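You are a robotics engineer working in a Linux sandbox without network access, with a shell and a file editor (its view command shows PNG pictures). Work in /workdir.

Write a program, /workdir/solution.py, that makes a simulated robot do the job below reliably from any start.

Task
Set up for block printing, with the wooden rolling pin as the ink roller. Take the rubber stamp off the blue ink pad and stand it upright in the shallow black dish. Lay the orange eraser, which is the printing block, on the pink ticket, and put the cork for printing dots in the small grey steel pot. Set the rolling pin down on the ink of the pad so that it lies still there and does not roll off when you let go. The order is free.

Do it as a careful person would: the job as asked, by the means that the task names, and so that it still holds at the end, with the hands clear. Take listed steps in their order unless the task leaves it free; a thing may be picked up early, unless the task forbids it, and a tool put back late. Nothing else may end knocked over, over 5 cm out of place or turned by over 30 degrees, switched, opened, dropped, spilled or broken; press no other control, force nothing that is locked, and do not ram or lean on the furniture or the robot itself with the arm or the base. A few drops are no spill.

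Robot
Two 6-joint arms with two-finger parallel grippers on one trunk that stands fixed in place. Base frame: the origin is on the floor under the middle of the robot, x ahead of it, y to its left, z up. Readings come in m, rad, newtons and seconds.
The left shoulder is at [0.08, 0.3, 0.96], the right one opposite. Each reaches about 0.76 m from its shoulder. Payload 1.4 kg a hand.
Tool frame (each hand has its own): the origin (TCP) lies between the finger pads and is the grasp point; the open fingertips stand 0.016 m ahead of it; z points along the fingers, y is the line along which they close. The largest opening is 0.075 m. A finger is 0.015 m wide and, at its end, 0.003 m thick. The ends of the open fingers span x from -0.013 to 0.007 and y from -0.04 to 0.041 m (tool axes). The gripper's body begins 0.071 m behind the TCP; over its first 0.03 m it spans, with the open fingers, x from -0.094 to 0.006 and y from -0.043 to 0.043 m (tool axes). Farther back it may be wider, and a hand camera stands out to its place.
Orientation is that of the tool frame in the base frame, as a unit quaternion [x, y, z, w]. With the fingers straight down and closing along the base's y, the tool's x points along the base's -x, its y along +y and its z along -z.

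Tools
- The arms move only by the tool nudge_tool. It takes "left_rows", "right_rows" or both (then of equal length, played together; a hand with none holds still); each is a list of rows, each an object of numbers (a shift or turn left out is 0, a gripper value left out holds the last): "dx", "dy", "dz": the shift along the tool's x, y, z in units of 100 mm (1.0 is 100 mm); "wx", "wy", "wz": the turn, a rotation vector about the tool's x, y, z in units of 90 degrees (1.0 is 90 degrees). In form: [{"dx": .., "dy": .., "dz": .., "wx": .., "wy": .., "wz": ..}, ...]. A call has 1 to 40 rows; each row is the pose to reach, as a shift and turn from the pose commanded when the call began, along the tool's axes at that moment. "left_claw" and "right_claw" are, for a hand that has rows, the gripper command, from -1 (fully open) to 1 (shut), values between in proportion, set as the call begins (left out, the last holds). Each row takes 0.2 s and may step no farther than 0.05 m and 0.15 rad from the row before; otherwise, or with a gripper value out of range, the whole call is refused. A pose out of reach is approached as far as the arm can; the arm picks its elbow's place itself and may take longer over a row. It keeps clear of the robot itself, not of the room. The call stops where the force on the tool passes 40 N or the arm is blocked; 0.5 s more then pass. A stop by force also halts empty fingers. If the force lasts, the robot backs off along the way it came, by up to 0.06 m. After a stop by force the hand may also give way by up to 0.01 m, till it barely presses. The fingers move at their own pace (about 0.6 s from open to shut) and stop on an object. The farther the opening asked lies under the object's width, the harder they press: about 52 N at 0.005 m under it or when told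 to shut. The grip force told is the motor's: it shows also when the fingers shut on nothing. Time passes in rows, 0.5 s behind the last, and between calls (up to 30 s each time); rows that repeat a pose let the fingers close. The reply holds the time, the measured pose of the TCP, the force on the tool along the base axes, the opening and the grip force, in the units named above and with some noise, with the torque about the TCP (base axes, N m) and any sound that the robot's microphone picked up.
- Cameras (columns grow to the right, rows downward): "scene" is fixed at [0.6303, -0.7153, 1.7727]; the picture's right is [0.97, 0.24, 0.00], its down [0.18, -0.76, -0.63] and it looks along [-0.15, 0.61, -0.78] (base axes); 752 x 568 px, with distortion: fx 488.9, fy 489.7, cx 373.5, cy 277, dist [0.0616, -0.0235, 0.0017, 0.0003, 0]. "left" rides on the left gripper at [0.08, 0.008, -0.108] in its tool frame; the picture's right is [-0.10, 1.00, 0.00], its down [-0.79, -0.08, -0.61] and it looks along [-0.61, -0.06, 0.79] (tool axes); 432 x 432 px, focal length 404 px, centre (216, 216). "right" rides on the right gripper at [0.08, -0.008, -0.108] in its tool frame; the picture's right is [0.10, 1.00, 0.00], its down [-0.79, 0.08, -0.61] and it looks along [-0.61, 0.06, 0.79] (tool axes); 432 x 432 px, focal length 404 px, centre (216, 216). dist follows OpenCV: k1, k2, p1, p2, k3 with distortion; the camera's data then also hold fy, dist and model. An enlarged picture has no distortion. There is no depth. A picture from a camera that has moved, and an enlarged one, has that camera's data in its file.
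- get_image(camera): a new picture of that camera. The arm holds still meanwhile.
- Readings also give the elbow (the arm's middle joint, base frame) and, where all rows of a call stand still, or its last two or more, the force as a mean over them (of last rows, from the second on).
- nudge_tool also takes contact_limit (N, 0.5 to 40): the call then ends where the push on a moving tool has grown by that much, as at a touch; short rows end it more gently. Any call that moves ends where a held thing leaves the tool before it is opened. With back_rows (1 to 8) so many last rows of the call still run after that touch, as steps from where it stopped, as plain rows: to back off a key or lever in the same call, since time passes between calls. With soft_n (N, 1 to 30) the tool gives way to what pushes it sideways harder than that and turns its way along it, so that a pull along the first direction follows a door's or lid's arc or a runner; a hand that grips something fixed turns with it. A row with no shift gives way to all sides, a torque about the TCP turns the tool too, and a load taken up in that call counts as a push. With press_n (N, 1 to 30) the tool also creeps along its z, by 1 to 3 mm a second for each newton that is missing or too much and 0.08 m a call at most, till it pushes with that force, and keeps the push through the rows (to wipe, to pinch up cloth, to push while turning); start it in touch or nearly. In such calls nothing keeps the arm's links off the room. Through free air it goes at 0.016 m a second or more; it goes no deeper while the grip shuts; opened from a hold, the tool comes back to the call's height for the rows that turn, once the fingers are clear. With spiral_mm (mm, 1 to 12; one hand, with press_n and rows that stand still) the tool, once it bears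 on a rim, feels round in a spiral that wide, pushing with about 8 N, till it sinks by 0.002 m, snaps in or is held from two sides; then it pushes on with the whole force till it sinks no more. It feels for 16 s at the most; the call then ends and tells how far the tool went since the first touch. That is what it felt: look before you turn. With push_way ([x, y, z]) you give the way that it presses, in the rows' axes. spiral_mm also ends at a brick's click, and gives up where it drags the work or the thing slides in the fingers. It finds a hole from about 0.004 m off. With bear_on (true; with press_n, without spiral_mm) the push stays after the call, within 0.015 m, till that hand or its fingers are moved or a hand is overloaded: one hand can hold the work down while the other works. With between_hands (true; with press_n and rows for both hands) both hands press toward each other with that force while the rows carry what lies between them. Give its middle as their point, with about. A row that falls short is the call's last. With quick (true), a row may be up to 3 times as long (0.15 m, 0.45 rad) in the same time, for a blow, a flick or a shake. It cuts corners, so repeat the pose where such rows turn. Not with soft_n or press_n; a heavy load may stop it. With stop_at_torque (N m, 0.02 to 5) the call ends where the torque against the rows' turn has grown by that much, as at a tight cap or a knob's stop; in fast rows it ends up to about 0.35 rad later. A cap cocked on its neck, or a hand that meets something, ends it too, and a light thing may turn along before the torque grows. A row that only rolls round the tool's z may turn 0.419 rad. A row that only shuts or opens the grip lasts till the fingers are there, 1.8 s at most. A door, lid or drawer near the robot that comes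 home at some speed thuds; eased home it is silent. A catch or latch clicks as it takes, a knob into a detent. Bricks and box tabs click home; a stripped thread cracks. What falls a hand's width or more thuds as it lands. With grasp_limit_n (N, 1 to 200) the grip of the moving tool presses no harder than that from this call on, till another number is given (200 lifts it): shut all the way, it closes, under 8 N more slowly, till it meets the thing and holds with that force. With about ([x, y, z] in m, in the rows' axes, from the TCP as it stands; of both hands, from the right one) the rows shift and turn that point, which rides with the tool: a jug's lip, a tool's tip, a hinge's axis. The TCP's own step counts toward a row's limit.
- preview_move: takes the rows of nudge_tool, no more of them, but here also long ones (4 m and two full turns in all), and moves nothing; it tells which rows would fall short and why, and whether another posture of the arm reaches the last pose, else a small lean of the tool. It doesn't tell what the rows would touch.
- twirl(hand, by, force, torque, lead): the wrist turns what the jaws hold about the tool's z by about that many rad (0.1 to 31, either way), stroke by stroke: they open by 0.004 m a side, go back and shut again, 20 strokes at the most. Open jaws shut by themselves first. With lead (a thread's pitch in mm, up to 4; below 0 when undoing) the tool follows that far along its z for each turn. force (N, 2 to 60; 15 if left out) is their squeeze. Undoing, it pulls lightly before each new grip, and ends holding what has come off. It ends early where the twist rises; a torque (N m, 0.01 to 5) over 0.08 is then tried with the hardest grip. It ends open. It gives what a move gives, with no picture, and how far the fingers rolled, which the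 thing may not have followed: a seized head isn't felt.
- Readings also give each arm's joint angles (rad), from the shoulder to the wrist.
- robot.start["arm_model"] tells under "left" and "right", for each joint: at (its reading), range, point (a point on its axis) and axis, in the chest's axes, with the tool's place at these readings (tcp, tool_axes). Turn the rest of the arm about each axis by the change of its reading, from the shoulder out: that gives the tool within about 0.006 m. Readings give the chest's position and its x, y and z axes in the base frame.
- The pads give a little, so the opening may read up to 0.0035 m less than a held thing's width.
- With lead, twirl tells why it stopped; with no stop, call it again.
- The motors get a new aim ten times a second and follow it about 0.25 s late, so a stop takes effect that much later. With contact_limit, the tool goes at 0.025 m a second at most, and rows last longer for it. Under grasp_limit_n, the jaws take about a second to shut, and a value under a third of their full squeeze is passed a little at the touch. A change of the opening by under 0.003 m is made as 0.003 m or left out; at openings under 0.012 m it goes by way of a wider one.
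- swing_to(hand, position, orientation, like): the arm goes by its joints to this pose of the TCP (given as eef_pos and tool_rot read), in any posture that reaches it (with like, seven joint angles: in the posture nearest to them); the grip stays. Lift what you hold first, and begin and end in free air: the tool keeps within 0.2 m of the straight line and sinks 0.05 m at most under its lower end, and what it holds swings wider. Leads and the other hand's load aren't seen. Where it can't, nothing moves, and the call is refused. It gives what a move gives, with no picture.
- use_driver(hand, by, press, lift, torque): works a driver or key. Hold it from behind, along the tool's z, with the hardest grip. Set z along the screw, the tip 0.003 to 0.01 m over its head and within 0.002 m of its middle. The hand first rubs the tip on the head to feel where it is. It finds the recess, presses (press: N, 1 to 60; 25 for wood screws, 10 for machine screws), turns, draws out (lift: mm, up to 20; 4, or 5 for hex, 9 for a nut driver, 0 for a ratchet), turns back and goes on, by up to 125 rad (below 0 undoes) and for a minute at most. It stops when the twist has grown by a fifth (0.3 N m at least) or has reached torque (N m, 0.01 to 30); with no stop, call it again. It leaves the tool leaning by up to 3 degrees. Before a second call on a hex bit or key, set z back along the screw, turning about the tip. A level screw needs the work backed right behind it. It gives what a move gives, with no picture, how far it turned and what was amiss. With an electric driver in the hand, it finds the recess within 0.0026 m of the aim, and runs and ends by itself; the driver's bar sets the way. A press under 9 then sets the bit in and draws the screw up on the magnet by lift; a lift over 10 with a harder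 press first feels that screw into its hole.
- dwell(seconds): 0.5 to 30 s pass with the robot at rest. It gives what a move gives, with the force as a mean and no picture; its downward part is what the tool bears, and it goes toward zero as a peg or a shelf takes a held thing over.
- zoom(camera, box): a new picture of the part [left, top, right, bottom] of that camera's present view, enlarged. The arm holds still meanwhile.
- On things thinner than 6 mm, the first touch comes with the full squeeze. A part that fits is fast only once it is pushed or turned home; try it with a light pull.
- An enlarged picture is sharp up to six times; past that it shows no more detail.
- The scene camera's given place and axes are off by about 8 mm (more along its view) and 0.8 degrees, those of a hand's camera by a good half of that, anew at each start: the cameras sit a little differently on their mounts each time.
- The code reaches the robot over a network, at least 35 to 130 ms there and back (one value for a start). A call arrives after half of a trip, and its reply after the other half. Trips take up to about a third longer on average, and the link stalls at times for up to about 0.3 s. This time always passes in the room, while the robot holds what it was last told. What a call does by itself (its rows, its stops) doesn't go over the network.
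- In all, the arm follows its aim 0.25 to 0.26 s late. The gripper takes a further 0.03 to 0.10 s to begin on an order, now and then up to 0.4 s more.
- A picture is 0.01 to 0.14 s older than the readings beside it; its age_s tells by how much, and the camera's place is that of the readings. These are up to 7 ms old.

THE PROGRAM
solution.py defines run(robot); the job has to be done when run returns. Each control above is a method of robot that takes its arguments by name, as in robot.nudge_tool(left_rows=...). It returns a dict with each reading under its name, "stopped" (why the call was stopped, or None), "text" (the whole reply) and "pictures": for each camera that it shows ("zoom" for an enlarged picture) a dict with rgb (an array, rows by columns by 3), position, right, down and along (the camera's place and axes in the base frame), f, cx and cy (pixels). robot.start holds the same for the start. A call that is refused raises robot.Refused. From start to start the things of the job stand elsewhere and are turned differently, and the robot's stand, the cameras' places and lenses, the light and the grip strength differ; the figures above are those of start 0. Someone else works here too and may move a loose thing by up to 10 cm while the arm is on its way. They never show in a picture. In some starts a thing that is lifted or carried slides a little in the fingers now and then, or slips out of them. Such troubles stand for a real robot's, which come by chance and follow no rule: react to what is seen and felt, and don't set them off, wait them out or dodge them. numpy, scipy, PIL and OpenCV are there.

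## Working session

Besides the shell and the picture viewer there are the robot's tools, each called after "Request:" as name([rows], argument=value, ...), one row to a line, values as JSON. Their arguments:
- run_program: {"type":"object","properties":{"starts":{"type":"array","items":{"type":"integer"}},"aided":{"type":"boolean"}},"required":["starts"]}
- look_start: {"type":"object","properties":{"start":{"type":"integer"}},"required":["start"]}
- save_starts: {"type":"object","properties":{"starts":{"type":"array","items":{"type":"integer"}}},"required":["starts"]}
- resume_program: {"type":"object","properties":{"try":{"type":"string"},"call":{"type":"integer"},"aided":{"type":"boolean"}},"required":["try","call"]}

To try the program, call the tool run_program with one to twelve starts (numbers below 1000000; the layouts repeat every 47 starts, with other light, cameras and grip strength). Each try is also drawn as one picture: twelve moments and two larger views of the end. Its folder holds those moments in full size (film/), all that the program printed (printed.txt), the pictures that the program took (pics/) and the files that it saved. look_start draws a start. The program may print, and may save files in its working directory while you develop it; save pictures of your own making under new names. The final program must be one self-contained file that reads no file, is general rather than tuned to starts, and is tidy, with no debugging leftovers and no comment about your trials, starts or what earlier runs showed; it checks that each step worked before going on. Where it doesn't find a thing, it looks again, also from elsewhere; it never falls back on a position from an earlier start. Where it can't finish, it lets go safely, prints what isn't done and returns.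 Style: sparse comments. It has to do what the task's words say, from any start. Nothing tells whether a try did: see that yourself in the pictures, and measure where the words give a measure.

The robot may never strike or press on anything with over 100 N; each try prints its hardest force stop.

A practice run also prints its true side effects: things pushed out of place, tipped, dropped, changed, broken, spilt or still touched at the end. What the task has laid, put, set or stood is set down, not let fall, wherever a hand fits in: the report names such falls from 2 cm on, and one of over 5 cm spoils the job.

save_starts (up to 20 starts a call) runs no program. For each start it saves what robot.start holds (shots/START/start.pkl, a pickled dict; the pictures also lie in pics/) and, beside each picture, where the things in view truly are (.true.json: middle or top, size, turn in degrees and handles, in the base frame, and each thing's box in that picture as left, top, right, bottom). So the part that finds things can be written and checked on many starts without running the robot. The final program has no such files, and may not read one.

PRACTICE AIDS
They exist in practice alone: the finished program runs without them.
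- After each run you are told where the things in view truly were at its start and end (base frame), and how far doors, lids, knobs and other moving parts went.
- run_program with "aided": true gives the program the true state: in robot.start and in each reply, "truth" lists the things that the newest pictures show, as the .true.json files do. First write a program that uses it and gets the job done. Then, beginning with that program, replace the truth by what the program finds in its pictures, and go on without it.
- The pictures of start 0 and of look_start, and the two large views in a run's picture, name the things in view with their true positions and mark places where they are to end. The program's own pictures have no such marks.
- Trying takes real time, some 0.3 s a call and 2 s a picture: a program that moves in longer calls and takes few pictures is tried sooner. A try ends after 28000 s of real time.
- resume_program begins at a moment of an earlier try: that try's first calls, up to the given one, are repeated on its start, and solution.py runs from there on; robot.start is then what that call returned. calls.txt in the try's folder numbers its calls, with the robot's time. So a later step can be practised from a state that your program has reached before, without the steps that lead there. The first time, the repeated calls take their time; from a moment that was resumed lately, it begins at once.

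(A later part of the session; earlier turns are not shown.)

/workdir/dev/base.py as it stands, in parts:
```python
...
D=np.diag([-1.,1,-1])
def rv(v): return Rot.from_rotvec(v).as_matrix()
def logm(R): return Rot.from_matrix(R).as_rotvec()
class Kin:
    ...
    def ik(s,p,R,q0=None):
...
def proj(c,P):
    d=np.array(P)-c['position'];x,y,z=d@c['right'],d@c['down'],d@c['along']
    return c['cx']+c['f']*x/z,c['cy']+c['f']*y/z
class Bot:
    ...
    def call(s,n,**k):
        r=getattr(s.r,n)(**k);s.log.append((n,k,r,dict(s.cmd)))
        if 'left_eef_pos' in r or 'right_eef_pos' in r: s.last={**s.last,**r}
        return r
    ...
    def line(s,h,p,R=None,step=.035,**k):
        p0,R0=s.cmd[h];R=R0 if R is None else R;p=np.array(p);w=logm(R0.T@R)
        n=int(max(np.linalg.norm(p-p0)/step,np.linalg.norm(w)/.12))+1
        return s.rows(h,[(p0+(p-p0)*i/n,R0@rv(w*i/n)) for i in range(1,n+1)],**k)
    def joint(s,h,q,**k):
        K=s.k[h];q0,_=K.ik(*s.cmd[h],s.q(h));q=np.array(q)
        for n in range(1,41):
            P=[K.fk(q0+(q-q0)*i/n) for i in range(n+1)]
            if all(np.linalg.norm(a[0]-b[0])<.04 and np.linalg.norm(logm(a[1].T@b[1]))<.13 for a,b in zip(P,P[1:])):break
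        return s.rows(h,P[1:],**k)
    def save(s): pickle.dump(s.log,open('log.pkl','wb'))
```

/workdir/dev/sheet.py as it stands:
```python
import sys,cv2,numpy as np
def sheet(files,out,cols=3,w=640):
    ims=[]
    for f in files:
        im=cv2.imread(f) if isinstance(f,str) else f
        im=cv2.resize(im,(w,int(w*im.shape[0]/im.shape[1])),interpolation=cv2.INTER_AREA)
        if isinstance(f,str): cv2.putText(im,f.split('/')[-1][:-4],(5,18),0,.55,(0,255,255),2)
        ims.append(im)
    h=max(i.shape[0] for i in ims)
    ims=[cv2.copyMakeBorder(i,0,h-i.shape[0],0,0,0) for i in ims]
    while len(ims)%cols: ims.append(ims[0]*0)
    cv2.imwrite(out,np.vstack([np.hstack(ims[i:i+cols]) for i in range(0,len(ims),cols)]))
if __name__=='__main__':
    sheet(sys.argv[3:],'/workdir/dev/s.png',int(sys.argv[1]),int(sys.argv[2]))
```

View /workdir/dev/s.png

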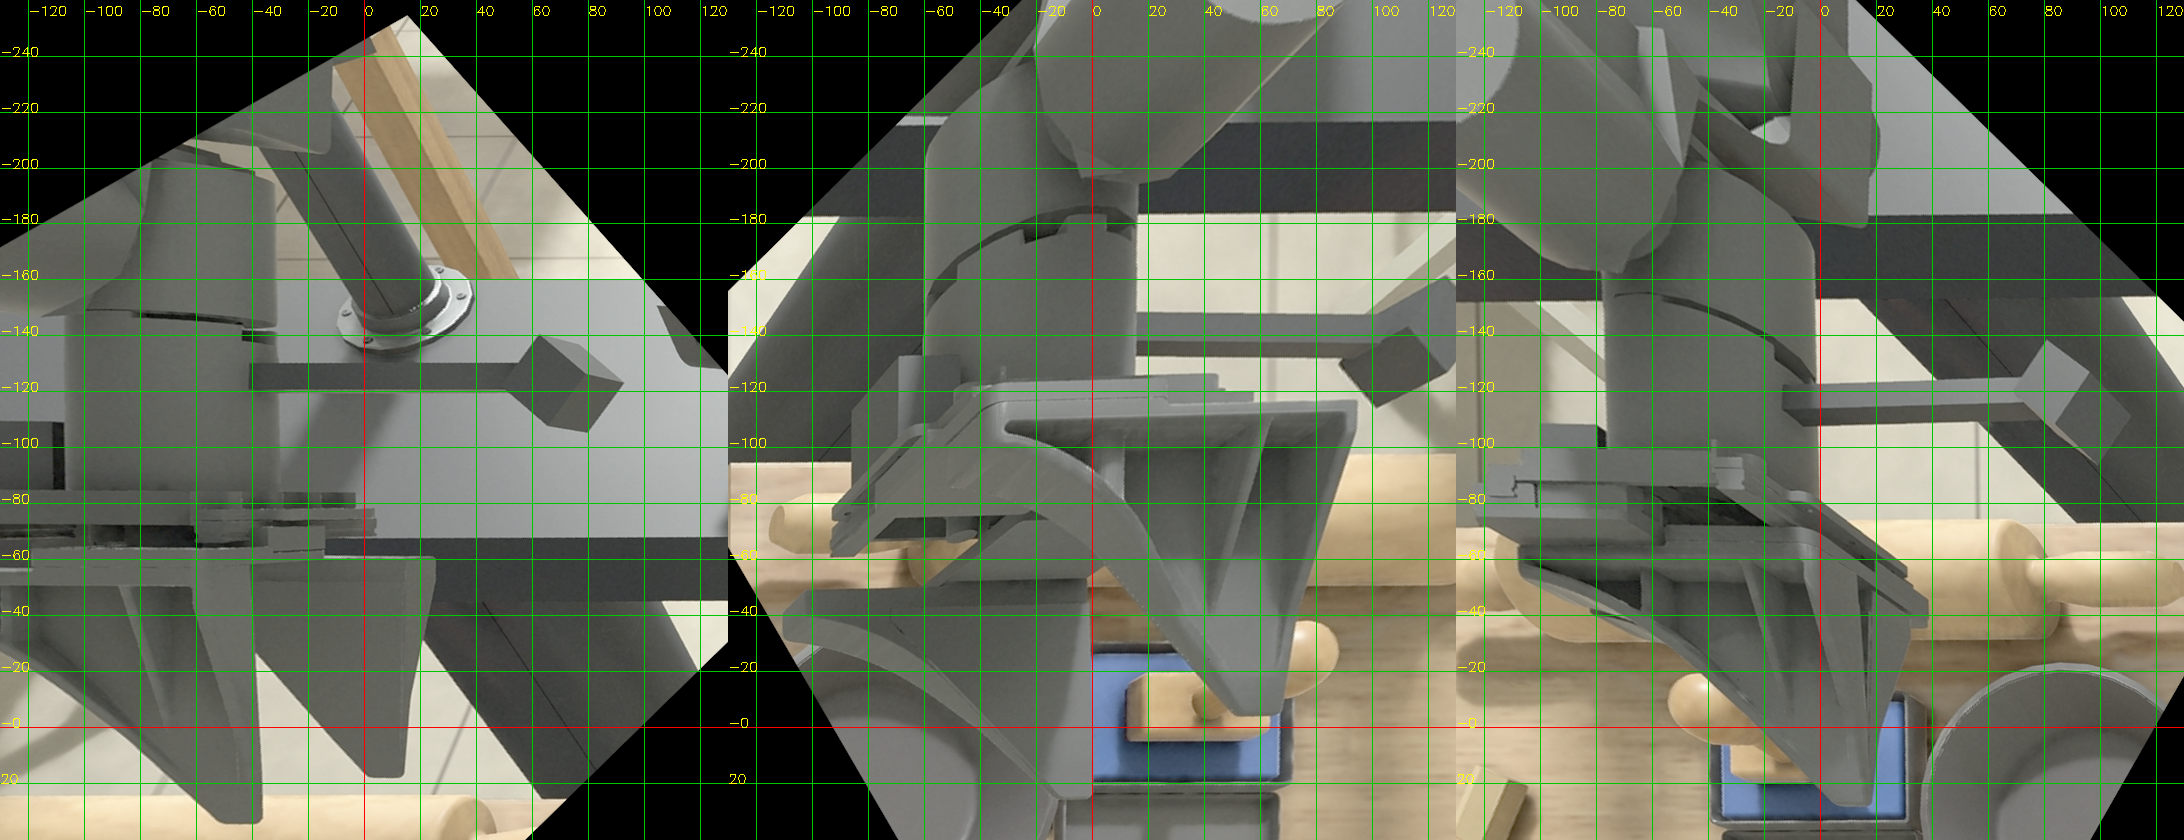

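```bash
cd /workdir; cat > dev/p2.py <<'E'
def ori(az,tilt,lean,roll): return rv([0,0,np.radians(az)])@rv([0,-np.radians(tilt),0])@rv([np.radians(lean),0,0])@D@rv([0,0,np.radians(roll)])
def run(robot):
    b=Bot(robot);c=robot.start['pictures']['scene']
    park={}
    for h in('left','right'):
        p,R=b.cmd[h]
        b.line(h,[p[0]-.02,p[1],1.025])
        park[h]=np.array([-1.4,-.25,0,1.1,1.2,1.57,0]);b.joint(h,park[h])
    b.call('get_image',camera='scene')
    for y in(-.42,-.14,.14,.42):
        u,v=proj(c,np.array([[x,y+d,.91] for x in(.37,.85) for d in(-.17,.17)]))
        b.call('zoom',camera='scene',box=[int(max(0,u.min())),int(max(0,v.min())),int(min(752,u.max())),int(min(568,v.max()))])
    rng=np.random.default_rng(1)
    for h,sg in(('left',1),('right',-1)):
        K=b.k[h];Q=[]
        while len(Q)<20:
            az=-sg*rng.uniform(-5,45);r=rng.uniform(.3,.62);z=rng.uniform(1.05,1.15)
            roll=rng.uniform(-110,110);R=ori(az,rng.uniform(10,60),rng.uniform(-40,40),roll)
            p=np.array([.06+r*np.cos(np.radians(az)),sg*.3+r*np.sin(np.radians(az)),z])
            cam=p+R@[.08,0,-.108];al=R@[-.61,0,.79]
            if al[2]>-.45 or cam[2]<1.08: continue
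            hit=cam+al*(.91-cam[2])/al[2]
            if not(.48<hit[0]<.85 and abs(hit[1])<.33):continue
            q,e=K.ik(p,R,[0,.5,0,1.2,.7,1.57,0])
            if e<1e-3 and q[3]>.5 and abs(q[4])<1.48 and abs(q[6])<2:Q.append(q)
        Q.sort(key=lambda q:q[6])
        b.joint(h,[0,-.25,0,1.1,1.2,1.57,0])
        for q in Q:
            b.joint(h,q);b.call('get_image',camera=h)
        b.joint(h,[0,-.25,0,1.1,1.2,1.57,0]);b.joint(h,park[h])
    b.save()
E
sed -i 's/^        print(h,.cmd.*/        if r["stopped"] or k: print(h,np.round((p-poses[-1][0])*1e3,1),r[h+"_ft_force"],r["time"],r["stopped"])/' dev/base.py
cat dev/base.py dev/p2.py > solution.py
```

```text
(no output)
```

Request:
run_program(starts=[3,12,26], aided=true)

```text
start 3: the program ran to its end; ended at 103 s after 95 calls; force stops 0; side effects: none; picture: runs/008_start3/film.png
truly, at the start (base frame, m): rubber stamp middle [0.514, -0.139, 0.963], turned -90.0 degrees; dark dish middle [0.629, -0.391, 0.926], turned -51.0 degrees; eraser middle [0.552, 0.158, 0.916], turned 49.0 degrees; laundry ticket middle [0.654, 0.166, 0.911], turned -122.0 degrees; cork middle [0.613, -0.019, 0.921], turned 135.0 degrees; small steel pot middle [0.453, 0.275, 0.943], turned -32.0 degrees; rolling pin middle [0.413, -0.128, 0.938], turned -90.0 degrees; ink pad top [0.514, -0.139, 0.924], turned -90.0 degrees; ink pad middle [0.55, -0.139, 0.918], turned -90.0 degrees
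truly, at the end (base frame, m): rubber stamp middle [0.514, -0.139, 0.963], turned -90.0 degrees; dark dish middle [0.629, -0.391, 0.926], turned -51.0 degrees; eraser middle [0.552, 0.158, 0.916], turned 49.0 degrees; laundry ticket middle [0.654, 0.166, 0.911], turned -122.0 degrees; cork middle [0.613, -0.019, 0.921], turned 135.0 degrees; small steel pot middle [0.453, 0.275, 0.943], turned -32.0 degrees; rolling pin middle [0.413, -0.128, 0.938], turned -90.0 degrees; ink pad top [0.514, -0.139, 0.924], turned -90.0 degrees

start 12: the program ran to its end; ended at 110 s after 95 calls; force stops 0; side effects: none; picture: runs/008_start12/film.png
truly, at the start (base frame, m): rubber stamp middle [0.514, -0.087, 0.963], turned -90.0 degrees; dark dish middle [0.671, -0.302, 0.926], turned -162.0 degrees; eraser middle [0.61, 0.13, 0.916], turned 131.0 degrees; laundry ticket middle [0.622, 0.298, 0.913], turned -43.0 degrees; cork middle [0.488, 0.076, 0.921], turned -171.0 degrees; small steel pot middle [0.476, 0.207, 0.943], turned 67.0 degrees; rolling pin middle [0.425, -0.087, 0.938], turned -90.0 degrees; ink pad top [0.514, -0.087, 0.924], turned -90.0 degrees; ink pad middle [0.55, -0.087, 0.918], turned -90.0 degrees; cupboard door middle [0.427, -0.145, 0.51], turned to 0.0 degrees (shut 0.0, open 94.0)
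truly, at the end (base frame, m): rubber stamp middle [0.514, -0.087, 0.963], turned -90.0 degrees; dark dish middle [0.671, -0.302, 0.926], turned -162.0 degrees; eraser middle [0.61, 0.13, 0.916], turned 131.0 degrees; laundry ticket middle [0.622, 0.298, 0.913], turned -43.0 degrees; cork middle [0.488, 0.076, 0.921], turned -171.0 degrees; small steel pot middle [0.476, 0.207, 0.943], turned 67.0 degrees; rolling pin middle [0.425, -0.087, 0.938], turned -90.0 degrees; ink pad top [0.514, -0.087, 0.924], turned -90.0 degrees
truly, parts that move: cupboard door turns from 0 (shut) to 94 (open) degrees: 0 at the start, 0 to 0 on the way, 0 at the end

start 26: the program ran to its end; ended at 103 s after 95 calls; force stops 0; side effects: none; picture: runs/008_start26/film.png
truly, at the start (base frame, m): rubber stamp middle [0.589, -0.14, 0.963], turned -90.0 degrees; dark dish middle [0.668, -0.316, 0.926], turned -173.0 degrees; eraser middle [0.703, -0.022, 0.916], turned -59.0 degrees; laundry ticket middle [0.641, 0.232, 0.911], turned 1.0 degrees; cork middle [0.587, -0.03, 0.921], turned 147.0 degrees; small steel pot middle [0.445, 0.164, 0.943], turned -34.0 degrees; rolling pin middle [0.5, -0.14, 0.938], turned -90.0 degrees; ink pad top [0.589, -0.14, 0.924], turned -90.0 degrees; ink pad middle [0.625, -0.14, 0.918], turned -90.0 degrees; cupboard door middle [0.427, -0.095, 0.51], turned to 0.0 degrees (shut 0.0, open 94.0)
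truly, at the end (base frame, m): rubber stamp middle [0.589, -0.14, 0.963], turned -90.0 degrees; dark dish middle [0.668, -0.316, 0.926], turned -173.0 degrees; eraser middle [0.703, -0.022, 0.916], turned -59.0 degrees; laundry ticket middle [0.641, 0.232, 0.911], turned 1.0 degrees; cork middle [0.587, -0.03, 0.921], turned 147.0 degrees; small steel pot middle [0.445, 0.164, 0.943], turned -34.0 degrees; rolling pin middle [0.5, -0.14, 0.938], turned -90.0 degrees; ink pad top [0.589, -0.14, 0.924], turned -90.0 degrees
truly, parts that move: cupboard door turns from 0 (shut) to 94 (open) degrees: 0 at the start, 0 to 0 on the way, 0 at the end
```

```bash
cd /workdir; python3 dev/sheet.py 6 300 $(ls runs/008_start26/pics/*zoom*.png runs/008_start26/pics/*scene*.png) $(ls runs/008_start26/pics/*left.png | sed -n '2,19p')
```

```text
(no output)
```

View /workdir/dev/s.png

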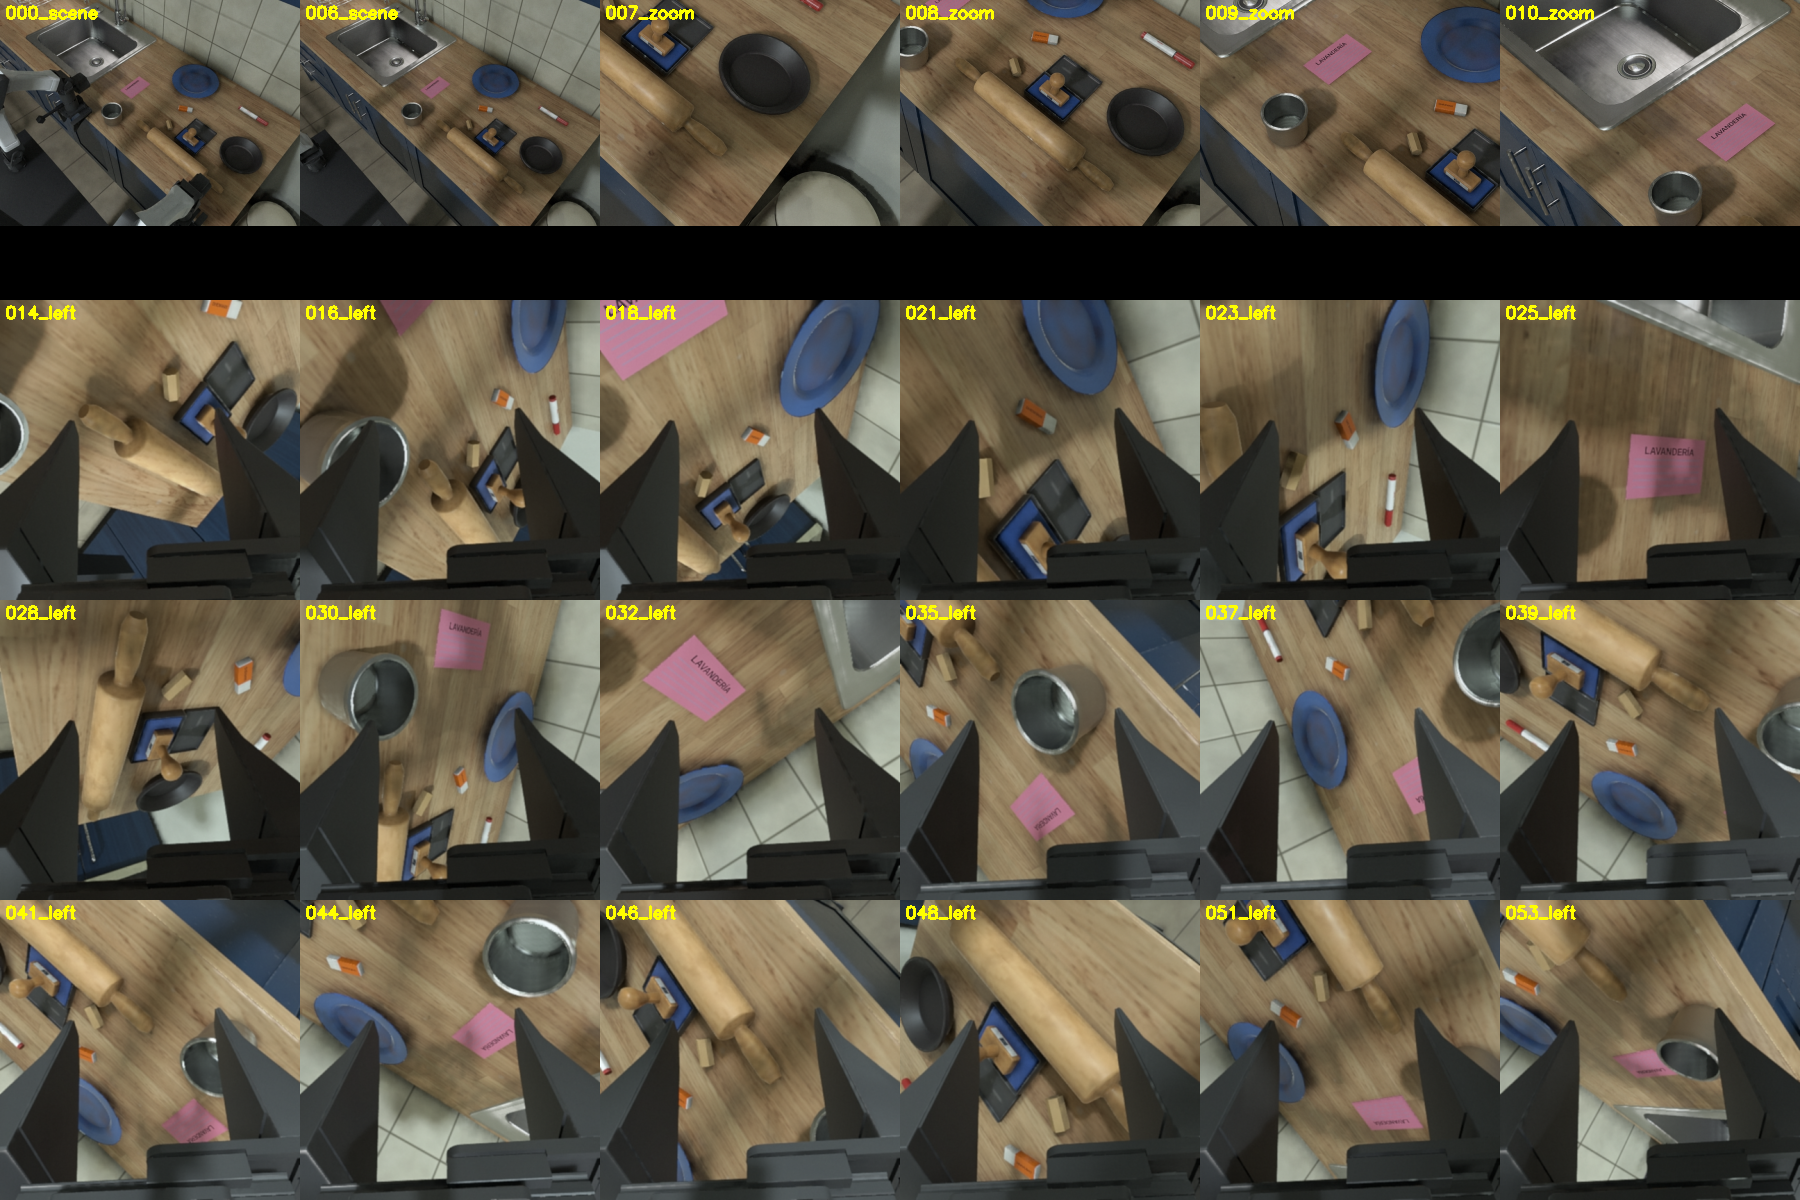

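```bash
cd /workdir; cat > dev/reg.py <<'E'
import sys;sys.path.insert(0,'/workdir/dev')
from base import *
from scipy.optimize import least_squares
Z=.91;X0,Y0,RES=.30,-.70,.001;NX,NY=720,1400
GX,GY=np.meshgrid(X0+RES*np.arange(NX),Y0+RES*np.arange(NY),indexing='ij')
class Cam:
    def __init__(s,pic,p=None,R=None):
        s.pic=pic;s.rgb=pic['rgb'];s.f=pic['f'];s.c=np.array([pic['cx'],pic['cy']])
        s.p=np.array(pic['position']) if p is None else p
        s.R=Rot.from_matrix(np.array([pic['right'],pic['down'],pic['along']]).T).as_matrix() if R is None else R
    def moved(s,x): return Cam(s.pic,s.p+x[:3],rv(x[3:])@s.R)
    def proj(s,P):
        d=(np.asarray(P)-s.p)@s.R
        return s.c-.5+s.f*d[...,:2]/np.maximum(d[...,2:],1e-4)
    def ray(s,uv):
        uv=np.asarray(uv,float);d=np.concatenate([(uv-s.c+.5)/s.f,np.ones(uv.shape[:-1]+(1,))],-1)@s.R.T
        return d
    def hit(s,uv,z=Z):
        d=s.ray(uv);return s.p+d*((z-s.p[2])/d[...,2:])
def ortho(cam,mask=None,z=Z):
    P=np.stack([GX,GY,GX*0+z],-1);uv=cam.proj(P).astype('f4')
    im=cv2.remap(cam.rgb,uv[...,0],uv[...,1],cv2.INTER_LINEAR)
    m=np.ones(cam.rgb.shape[:2],'u1') if mask is None else mask.copy()
    m[:2]=m[-2:]=0;m[:,:2]=m[:,-2:]=0
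    ok=cv2.remap(m,uv[...,0],uv[...,1],cv2.INTER_NEAREST)>0
    d=P-cam.p;r=np.linalg.norm(d,axis=-1);foot=r*r/cam.f/(cam.p[2]-z)
    return im,ok,foot
def woodmask(im,ok):
    g=cv2.GaussianBlur(im.astype('f4'),(0,0),1.5)+4;l=np.log(g)
    a=l[...,0]-l[...,1];b=l[...,1]-l[...,2]
    cand=ok&(a>.05)&(b>.1)&(a<.6)&(b<.8)
    if cand.sum()<500: return cand
    ma,mb=np.median(a[cand]),np.median(b[cand])
    return ok&(abs(a-ma)<.17)&(abs(b-mb)<.22)
def feat(im,m):
    g=np.log(im.astype('f4')[...,1:].mean(-1)+8);w=cv2.erode(m.astype('u1'),np.ones((3,3))).astype('f4')
    B=lambda a,s:cv2.GaussianBlur(a*w,(0,0),s)/(cv2.GaussianBlur(w,(0,0),s)+1e-4)
    h=B(g,1.0)-B(g,4.)
    h=np.clip(h/np.sqrt(B(h*h,10)+1e-5),-2.5,2.5)
    return h*w,w
def build(pics):
    acc=np.zeros((NX,NY,3),'f4');W=np.zeros((NX,NY),'f4')
    for p in pics:
        im,ok,foot=ortho(Cam(p));w=cv2.distanceTransform(ok.astype('u1'),2,3).clip(0,40)/foot**2*1e-6
        acc+=im*w[...,None];W+=w
    return (acc/(W[...,None]+1e-9)).astype('u1'),W>0
def handmask(h):
    m=np.ones((432,432),'u1')
    for poly in([(0,225),(100,140),(125,150),(125,340),(432,340),(432,432),(0,432)],[(432,235),(335,145),(295,150),(290,432),(432,432)]):
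        cv2.fillPoly(m,[np.array(poly)],0)
    return m
def matches(F,Wm,cam,mask,half,srch,step):
    im,ok,foot=ortho(cam,mask);ok&=foot<.004
    f,w=feat(im,woodmask(im,ok));out=[]
    S=cv2.boxFilter(w,-1,(2*half+1,)*2)
    for i in range(half+srch,NX-half-srch-1,step):
        for j in range(half+srch,NY-half-srch-1,step):
            if S[i,j]<.7:continue
            t=f[i-half:i+half+1,j-half:j+half+1];s=F[i-half-srch:i+half+srch+1,j-half-srch:j+half+srch+1]
            c=cv2.matchTemplate(s,t,cv2.TM_CCORR)/t.size
            a,b=np.unravel_index(c.argmax(),c.shape)
            if not(0<a<2*srch and 0<b<2*srch):continue
            n=c[a-1:a+2,b-1:b+2];g=np.array([n[2,1]-n[0,1],n[1,2]-n[1,0]])/2
            xy=(n[2,2]+n[0,0]-n[0,2]-n[2,0])/4
            H=-np.array([[n[2,1]+n[0,1]-2*n[1,1],xy],[xy,n[1,2]+n[1,0]-2*n[1,1]]])
            if np.linalg.det(H)<=0:continue
            d=np.clip(np.linalg.solve(H,g),-1,1)+[a-srch,b-srch]
            P=np.array([GX[i,j],GY[i,j],Z])
            out.append(np.r_[cam.proj(P),P[:2]+d*RES,c[a,b]])
    return np.array(out).reshape(-1,5)
def register(F,Wm,cam0,mask,dbg=False):
    M=matches(F,Wm,cam0,mask,16,55,12)
    if len(M)<8:return None
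    rng=np.random.default_rng(0)
    A=cam0.ray(M[:,:2]);A/=np.linalg.norm(A,axis=1)[:,None]
    B=np.c_[M[:,2:4],np.full(len(M),Z)]-cam0.p;B/=np.linalg.norm(B,axis=1)[:,None]
    best=(0,None)
    for it in range(1500):
        i=rng.choice(len(M),2,replace=False)
        if abs(A[i[0]]@A[i[1]]-B[i[0]]@B[i[1]])>.01 or A[i[0]]@A[i[1]]>.995:continue
        U,_,Vt=np.linalg.svd(B[i].T@A[i]);R=U@np.diag([1,1,np.linalg.det(U@Vt)])@Vt
        if np.trace(R)<2.95:continue
        inl=np.linalg.norm(A@R.T-B,axis=1)<.018
        if inl.sum()>best[0]:best=(inl.sum(),R,inl)
    if best[0]<5:return None
    x=np.r_[0,0,0,logm(best[1])];n0=(best[0],len(M));M=M[best[2]]
    for k,(srch,sc) in enumerate([(12,2),(6,1),(3,.5),(0,.5)]):
        f=lambda x:np.r_[((cam0.moved(x).hit(M[:,:2])[:,:2]-M[:,2:4])*[1e3,.5e3]).ravel()/sc,x[:3]/.03]
        x=least_squares(f,x,loss='cauchy',x_scale=.01).x
        if srch:
            M=matches(F,Wm,cam0.moved(x),mask,12,srch,12);M=M[M[:,4]>.3]
            if len(M)<8:return None
    e=cam0.moved(x).hit(M[:,:2])[:,:2]-M[:,2:4];inl=np.linalg.norm(e*[1e3,.5e3],axis=1)<1
    return x,M[inl],n0,len(M),np.median(abs(e[inl]),0)*1e3
if __name__=='__main__':
    import time
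    L=pickle.load(open(sys.argv[1]+'/log.pkl','rb'))
    zs=[e[2]['pictures']['zoom'] for e in L if e[0]=='zoom']
    im,ok=build(zs);F,Wm=feat(im,woodmask(im,ok))
    cv2.imwrite('dev/s.png',np.vstack([im[...,::-1],cv2.cvtColor((F*50+128).astype('u1'),8)]))
    out=[];last=None
    for e in L:
        r=e[2]
        if 'left_eef_pos' in r or 'right_eef_pos' in r: last={**(last or {}),**r}
        if e[0]=='get_image' and e[1]['camera']!='scene':
            h=e[1]['camera'];cam=Cam(r['pictures'][h]);t=time.time()
            o=register(F,Wm,cam,handmask(h))
            if o is None: print(h,'fail');continue
            x=o[0];Rt=Rot.from_quat(last[h+'_tool_rot']).as_matrix();pt=np.array(last[h+'_eef_pos'])
            dt=x[:3]+(rv(x[3:])-np.eye(3))@(pt-cam.p)
            print(h[0],np.round(last[h+'_joint angles'],1)[[0,1,3,4,5,6]],'dtcp',np.round(dt*1e3),'rot',np.round(np.degrees(x[3:]),1),o[2],len(o[1]),o[3],np.round(o[4],2),f'{time.time()-t:.1f}s')
            out.append((h,cam.pic,np.array(last[h+'_joint angles']),pt,Rt,x,o[1]))
    pickle.dump(out,open(sys.argv[1]+'/reg.pkl','wb'))
E
python3 dev/reg.py runs/008_start26
```

```text
l [ 0.3  0.4  1.   1.2  1.3 -1.9] dtcp [15. 12. 15.] rot [-1.3 -0.   1. ] (np.int64(264), 611) 395 424 [0.1  0.41] 1.1s
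l [ 0.3 -0.2  2.   0.5  1.6 -1.7] dtcp [ 8. 12. 17.] rot [-2.2 -0.5 -0.1] (np.int64(278), 524) 388 405 [0.1 0.4] 1.1s
l [ 0.1  0.6  0.8  1.1  1.3 -1.6] dtcp [16. 14. 16.] rot [-1.7 -0.3  0.5] (np.int64(299), 436) 340 350 [0.08 0.36] 1.0s
l [ 0.8  0.8  0.8  0.9  2.4 -1.4] dtcp [ 5.  1. 10.] rot [-2.4 -1.2 -0.1] (np.int64(253), 309) 289 302 [0.08 0.42] 0.9s
l [ 0.8  0.5  1.3  0.7  2.4 -0.9] dtcp [4. 3. 9.] rot [-2.3 -1.3 -0.3] (np.int64(251), 442) 352 364 [0.09 0.46] 1.0s
l [ 0.4  0.5  1.1  1.3  2.4 -0.9] dtcp [11.  3. 12.] rot [-1.5 -2.5  0.8] (np.int64(230), 329) 372 392 [0.14 0.48] 0.9s
l [ 0.6  0.5  0.7  1.4  1.6 -0.7] dtcp [ 9.  8. 13.] rot [-1.5 -0.7  1.2] (np.int64(302), 607) 330 356 [0.11 0.46] 1.1s
l [ 0.8  0.   1.5  1.2  2.4 -0.6] dtcp [ 2.  6. 14.] rot [-2.4 -1.5  0.6] (np.int64(305), 666) 528 567 [0.14 0.42] 1.2s
l [ 0.2  0.5  0.8  1.4  1.9 -0.4] dtcp [10.  9. 15.] rot [-1.6 -1.9  0.9] (np.int64(203), 453) 405 424 [0.13 0.5 ] 1.0s
l [-0.1  0.1  1.6  1.3  0.9  0.6] dtcp [ 6. 15. 13.] rot [-0.3 -0.4  1.2] (np.int64(325), 473) 358 365 [0.13 0.39] 1.0s
l [-0.1  0.4  1.   1.3  0.7  0.8] dtcp [ 6. 16. 15.] rot [-0.6  0.2  0.9] (np.int64(583), 719) 586 612 [0.14 0.4 ] 1.2s
l [0.4 0.3 0.9 1.4 1.3 0.9] dtcp [ 4.  7. 13.] rot [-0.8 -0.5  1.3] (np.int64(395), 672) 417 433 [0.14 0.49] 1.2s
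l [0.3 0.  1.3 1.4 1.2 1. ] dtcp [ 3.  9. 15.] rot [-0.6 -0.5  1.2] (np.int64(464), 762) 499 530 [0.13 0.39] 1.2s
l [0.4 0.3 1.  1.4 1.6 1. ] dtcp [ 5.  6. 15.] rot [-1.2 -1.1  1.5] (np.int64(464), 660) 599 642 [0.14 0.37] 1.1s
l [0.3 0.3 1.4 1.2 0.9 1.1] dtcp [ 5. 10. 13.] rot [-0.2 -0.   0.9] (np.int64(304), 582) 337 373 [0.13 0.38] 1.0s
l [0.4 0.6 0.9 1.2 0.9 1.2] dtcp [ 6.  8. 10.] rot [-0.1  0.1  0.9] (np.int64(193), 406) 183 205 [0.12 0.5 ] 0.9s
l [0.7 0.4 0.9 1.4 1.6 1.6] dtcp [ 2.  1. 12.] rot [-1.1 -0.7  1.3] (np.int64(624), 827) 651 682 [0.12 0.41] 1.2s
l [0.8 0.1 1.4 1.3 2.  1.7] dtcp [-1. -1. 10.] rot [-1.5 -1.1  1.3] (np.int64(313), 524) 352 385 [0.14 0.45] 1.0s
l [ 0.5 -0.1  1.7  0.7  1.5  1.7] dtcp [-0.  3. 13.] rot [-1.4 -0.4  0.7] (np.int64(537), 706) 601 629 [0.13 0.43] 1.1s
l [0.8 0.2 1.3 1.2 2.  1.9] dtcp [ 2. -2. 11.] rot [-1.6 -1.2  1.3] (np.int64(452), 598) 482 519 [0.13 0.51] 1.0s
r [-0.  -0.2  2.   0.4  1.4 -1.8] dtcp [-11.  -8.  15.] rot [-0.9 -2.5 -2.4] (np.int64(317), 647) 408 455 [0.16 0.56] 1.0s
r [ 0.6  0.2  1.6  0.4  2.3 -1.6] dtcp [-11.   1.  15.] rot [ 0.4 -2.8 -2. ] (np.int64(272), 491) 466 503 [0.12 0.46] 1.0s
r [ 0.9 -0.   1.8  0.5  2.3 -1.5] dtcp [-10.   1.  14.] rot [ 0.9 -2.7 -2. ] (np.int64(331), 658) 531 601 [0.14 0.48] 1.1s
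r [ 0.6  0.3  1.   1.4  1.8 -1.3] dtcp [-4.  3. 18.] rot [-0.2 -3.1 -1.2] (np.int64(403), 687) 511 565 [0.13 0.54] 1.1s
r [ 0.9  0.7  0.8  1.1  2.4 -1. ] dtcp [-8.  9. 13.] rot [ 0.7 -2.7 -1.5] (np.int64(251), 568) 467 503 [0.14 0.54] 1.0s
r [ 0.   0.1  1.4  1.4  1.4 -0.9] dtcp [-4. -2. 13.] rot [-1.7 -2.5 -0.8] (np.int64(173), 469) 212 229 [0.09 0.37] 0.9s
r [ 0.7  0.5  0.9  1.4  2.4 -0.6] dtcp [-8. 10. 14.] rot [ 0.4 -3.  -1.1] (np.int64(201), 553) 442 487 [0.15 0.51] 1.0s
r [ 0.2  0.   1.5  1.1  2.  -0.4] dtcp [-1. 13. 17.] rot [-3.2 -0.5 -0.8] (np.int64(150), 478) 54 114 [0.35 0.34] 0.9s
r [0.2 0.2 1.2 1.4 1.4 0.7] dtcp [ 7.  7. 16.] rot [-1.7 -0.9 -0.9] (np.int64(96), 531) 87 127 [0.33 0.5 ] 1.0s
r [0.1 0.3 1.3 1.4 1.3 0.8] dtcp [ 2.  4. 13.] rot [-1.2 -2.9 -0.5] (np.int64(126), 320) 158 180 [0.11 0.39] 0.8s
r [0.3 0.7 0.7 1.3 0.9 0.8] dtcp [ 5.  3. 11.] rot [-0.7 -3.1 -1.3] (np.int64(390), 560) 512 552 [0.11 0.47] 1.0s
r [0.4 0.1 1.4 1.  1.1 1.1] dtcp [ 1.  5. 16.] rot [-0.2 -3.2 -1.5] (np.int64(202), 668) 626 666 [0.14 0.46] 1.1s
r [ 0.4 -0.3  1.9  0.9  1.4  1.1] dtcp [10.  0. 27.] rot [ 0.9  1.4 -0.6] (np.int64(77), 596) 62 125 [0.3 0.6] 1.0s
r [ 0.1 -0.2  1.9  0.7  0.7  1.3] dtcp [-3.  1. 13.] rot [-0.9 -3.  -1.5] (np.int64(224), 652) 473 534 [0.17 0.52] 1.1s
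r [ 0.1 -0.3  2.2  0.4  1.   1.3] dtcp [ 5. -8. 11.] rot [ 2.  -1.1 -1.7] (np.int64(74), 546) 47 130 [0.47 0.53] 1.0s
r [0.6 0.5 0.7 1.2 1.4 1.3] dtcp [ 1. 10. 20.] rot [ 0.4 -2.9 -1.4] (np.int64(117), 595) 500 534 [0.14 0.46] 1.0s
r [0.5 0.4 0.8 1.4 1.6 1.4] dtcp [11. -5. -4.] rot [ 1.8 -5.   1.2] (np.int64(94), 651) 105 171 [0.27 0.93] 1.0s
r [0.3 0.7 0.8 1.3 1.2 1.6] dtcp [ 7.  6. 15.] rot [-0.6 -3.2 -1. ] (np.int64(158), 260) 207 217 [0.07 0.38] 0.7s
r [-0.  -0.3  1.9  0.9  1.3  1.7] dtcp [ 8. -1. 26.] rot [-0.6  0.5 -1. ] (np.int64(153), 558) 113 149 [0.14 0.56] 1.0s
r [0.6 0.3 1.2 0.9 1.7 1.9] dtcp [ 1. 10. 22.] rot [ 0.4 -3.  -1.5] (np.int64(113), 576) 430 478 [0.13 0.55] 1.1s
```

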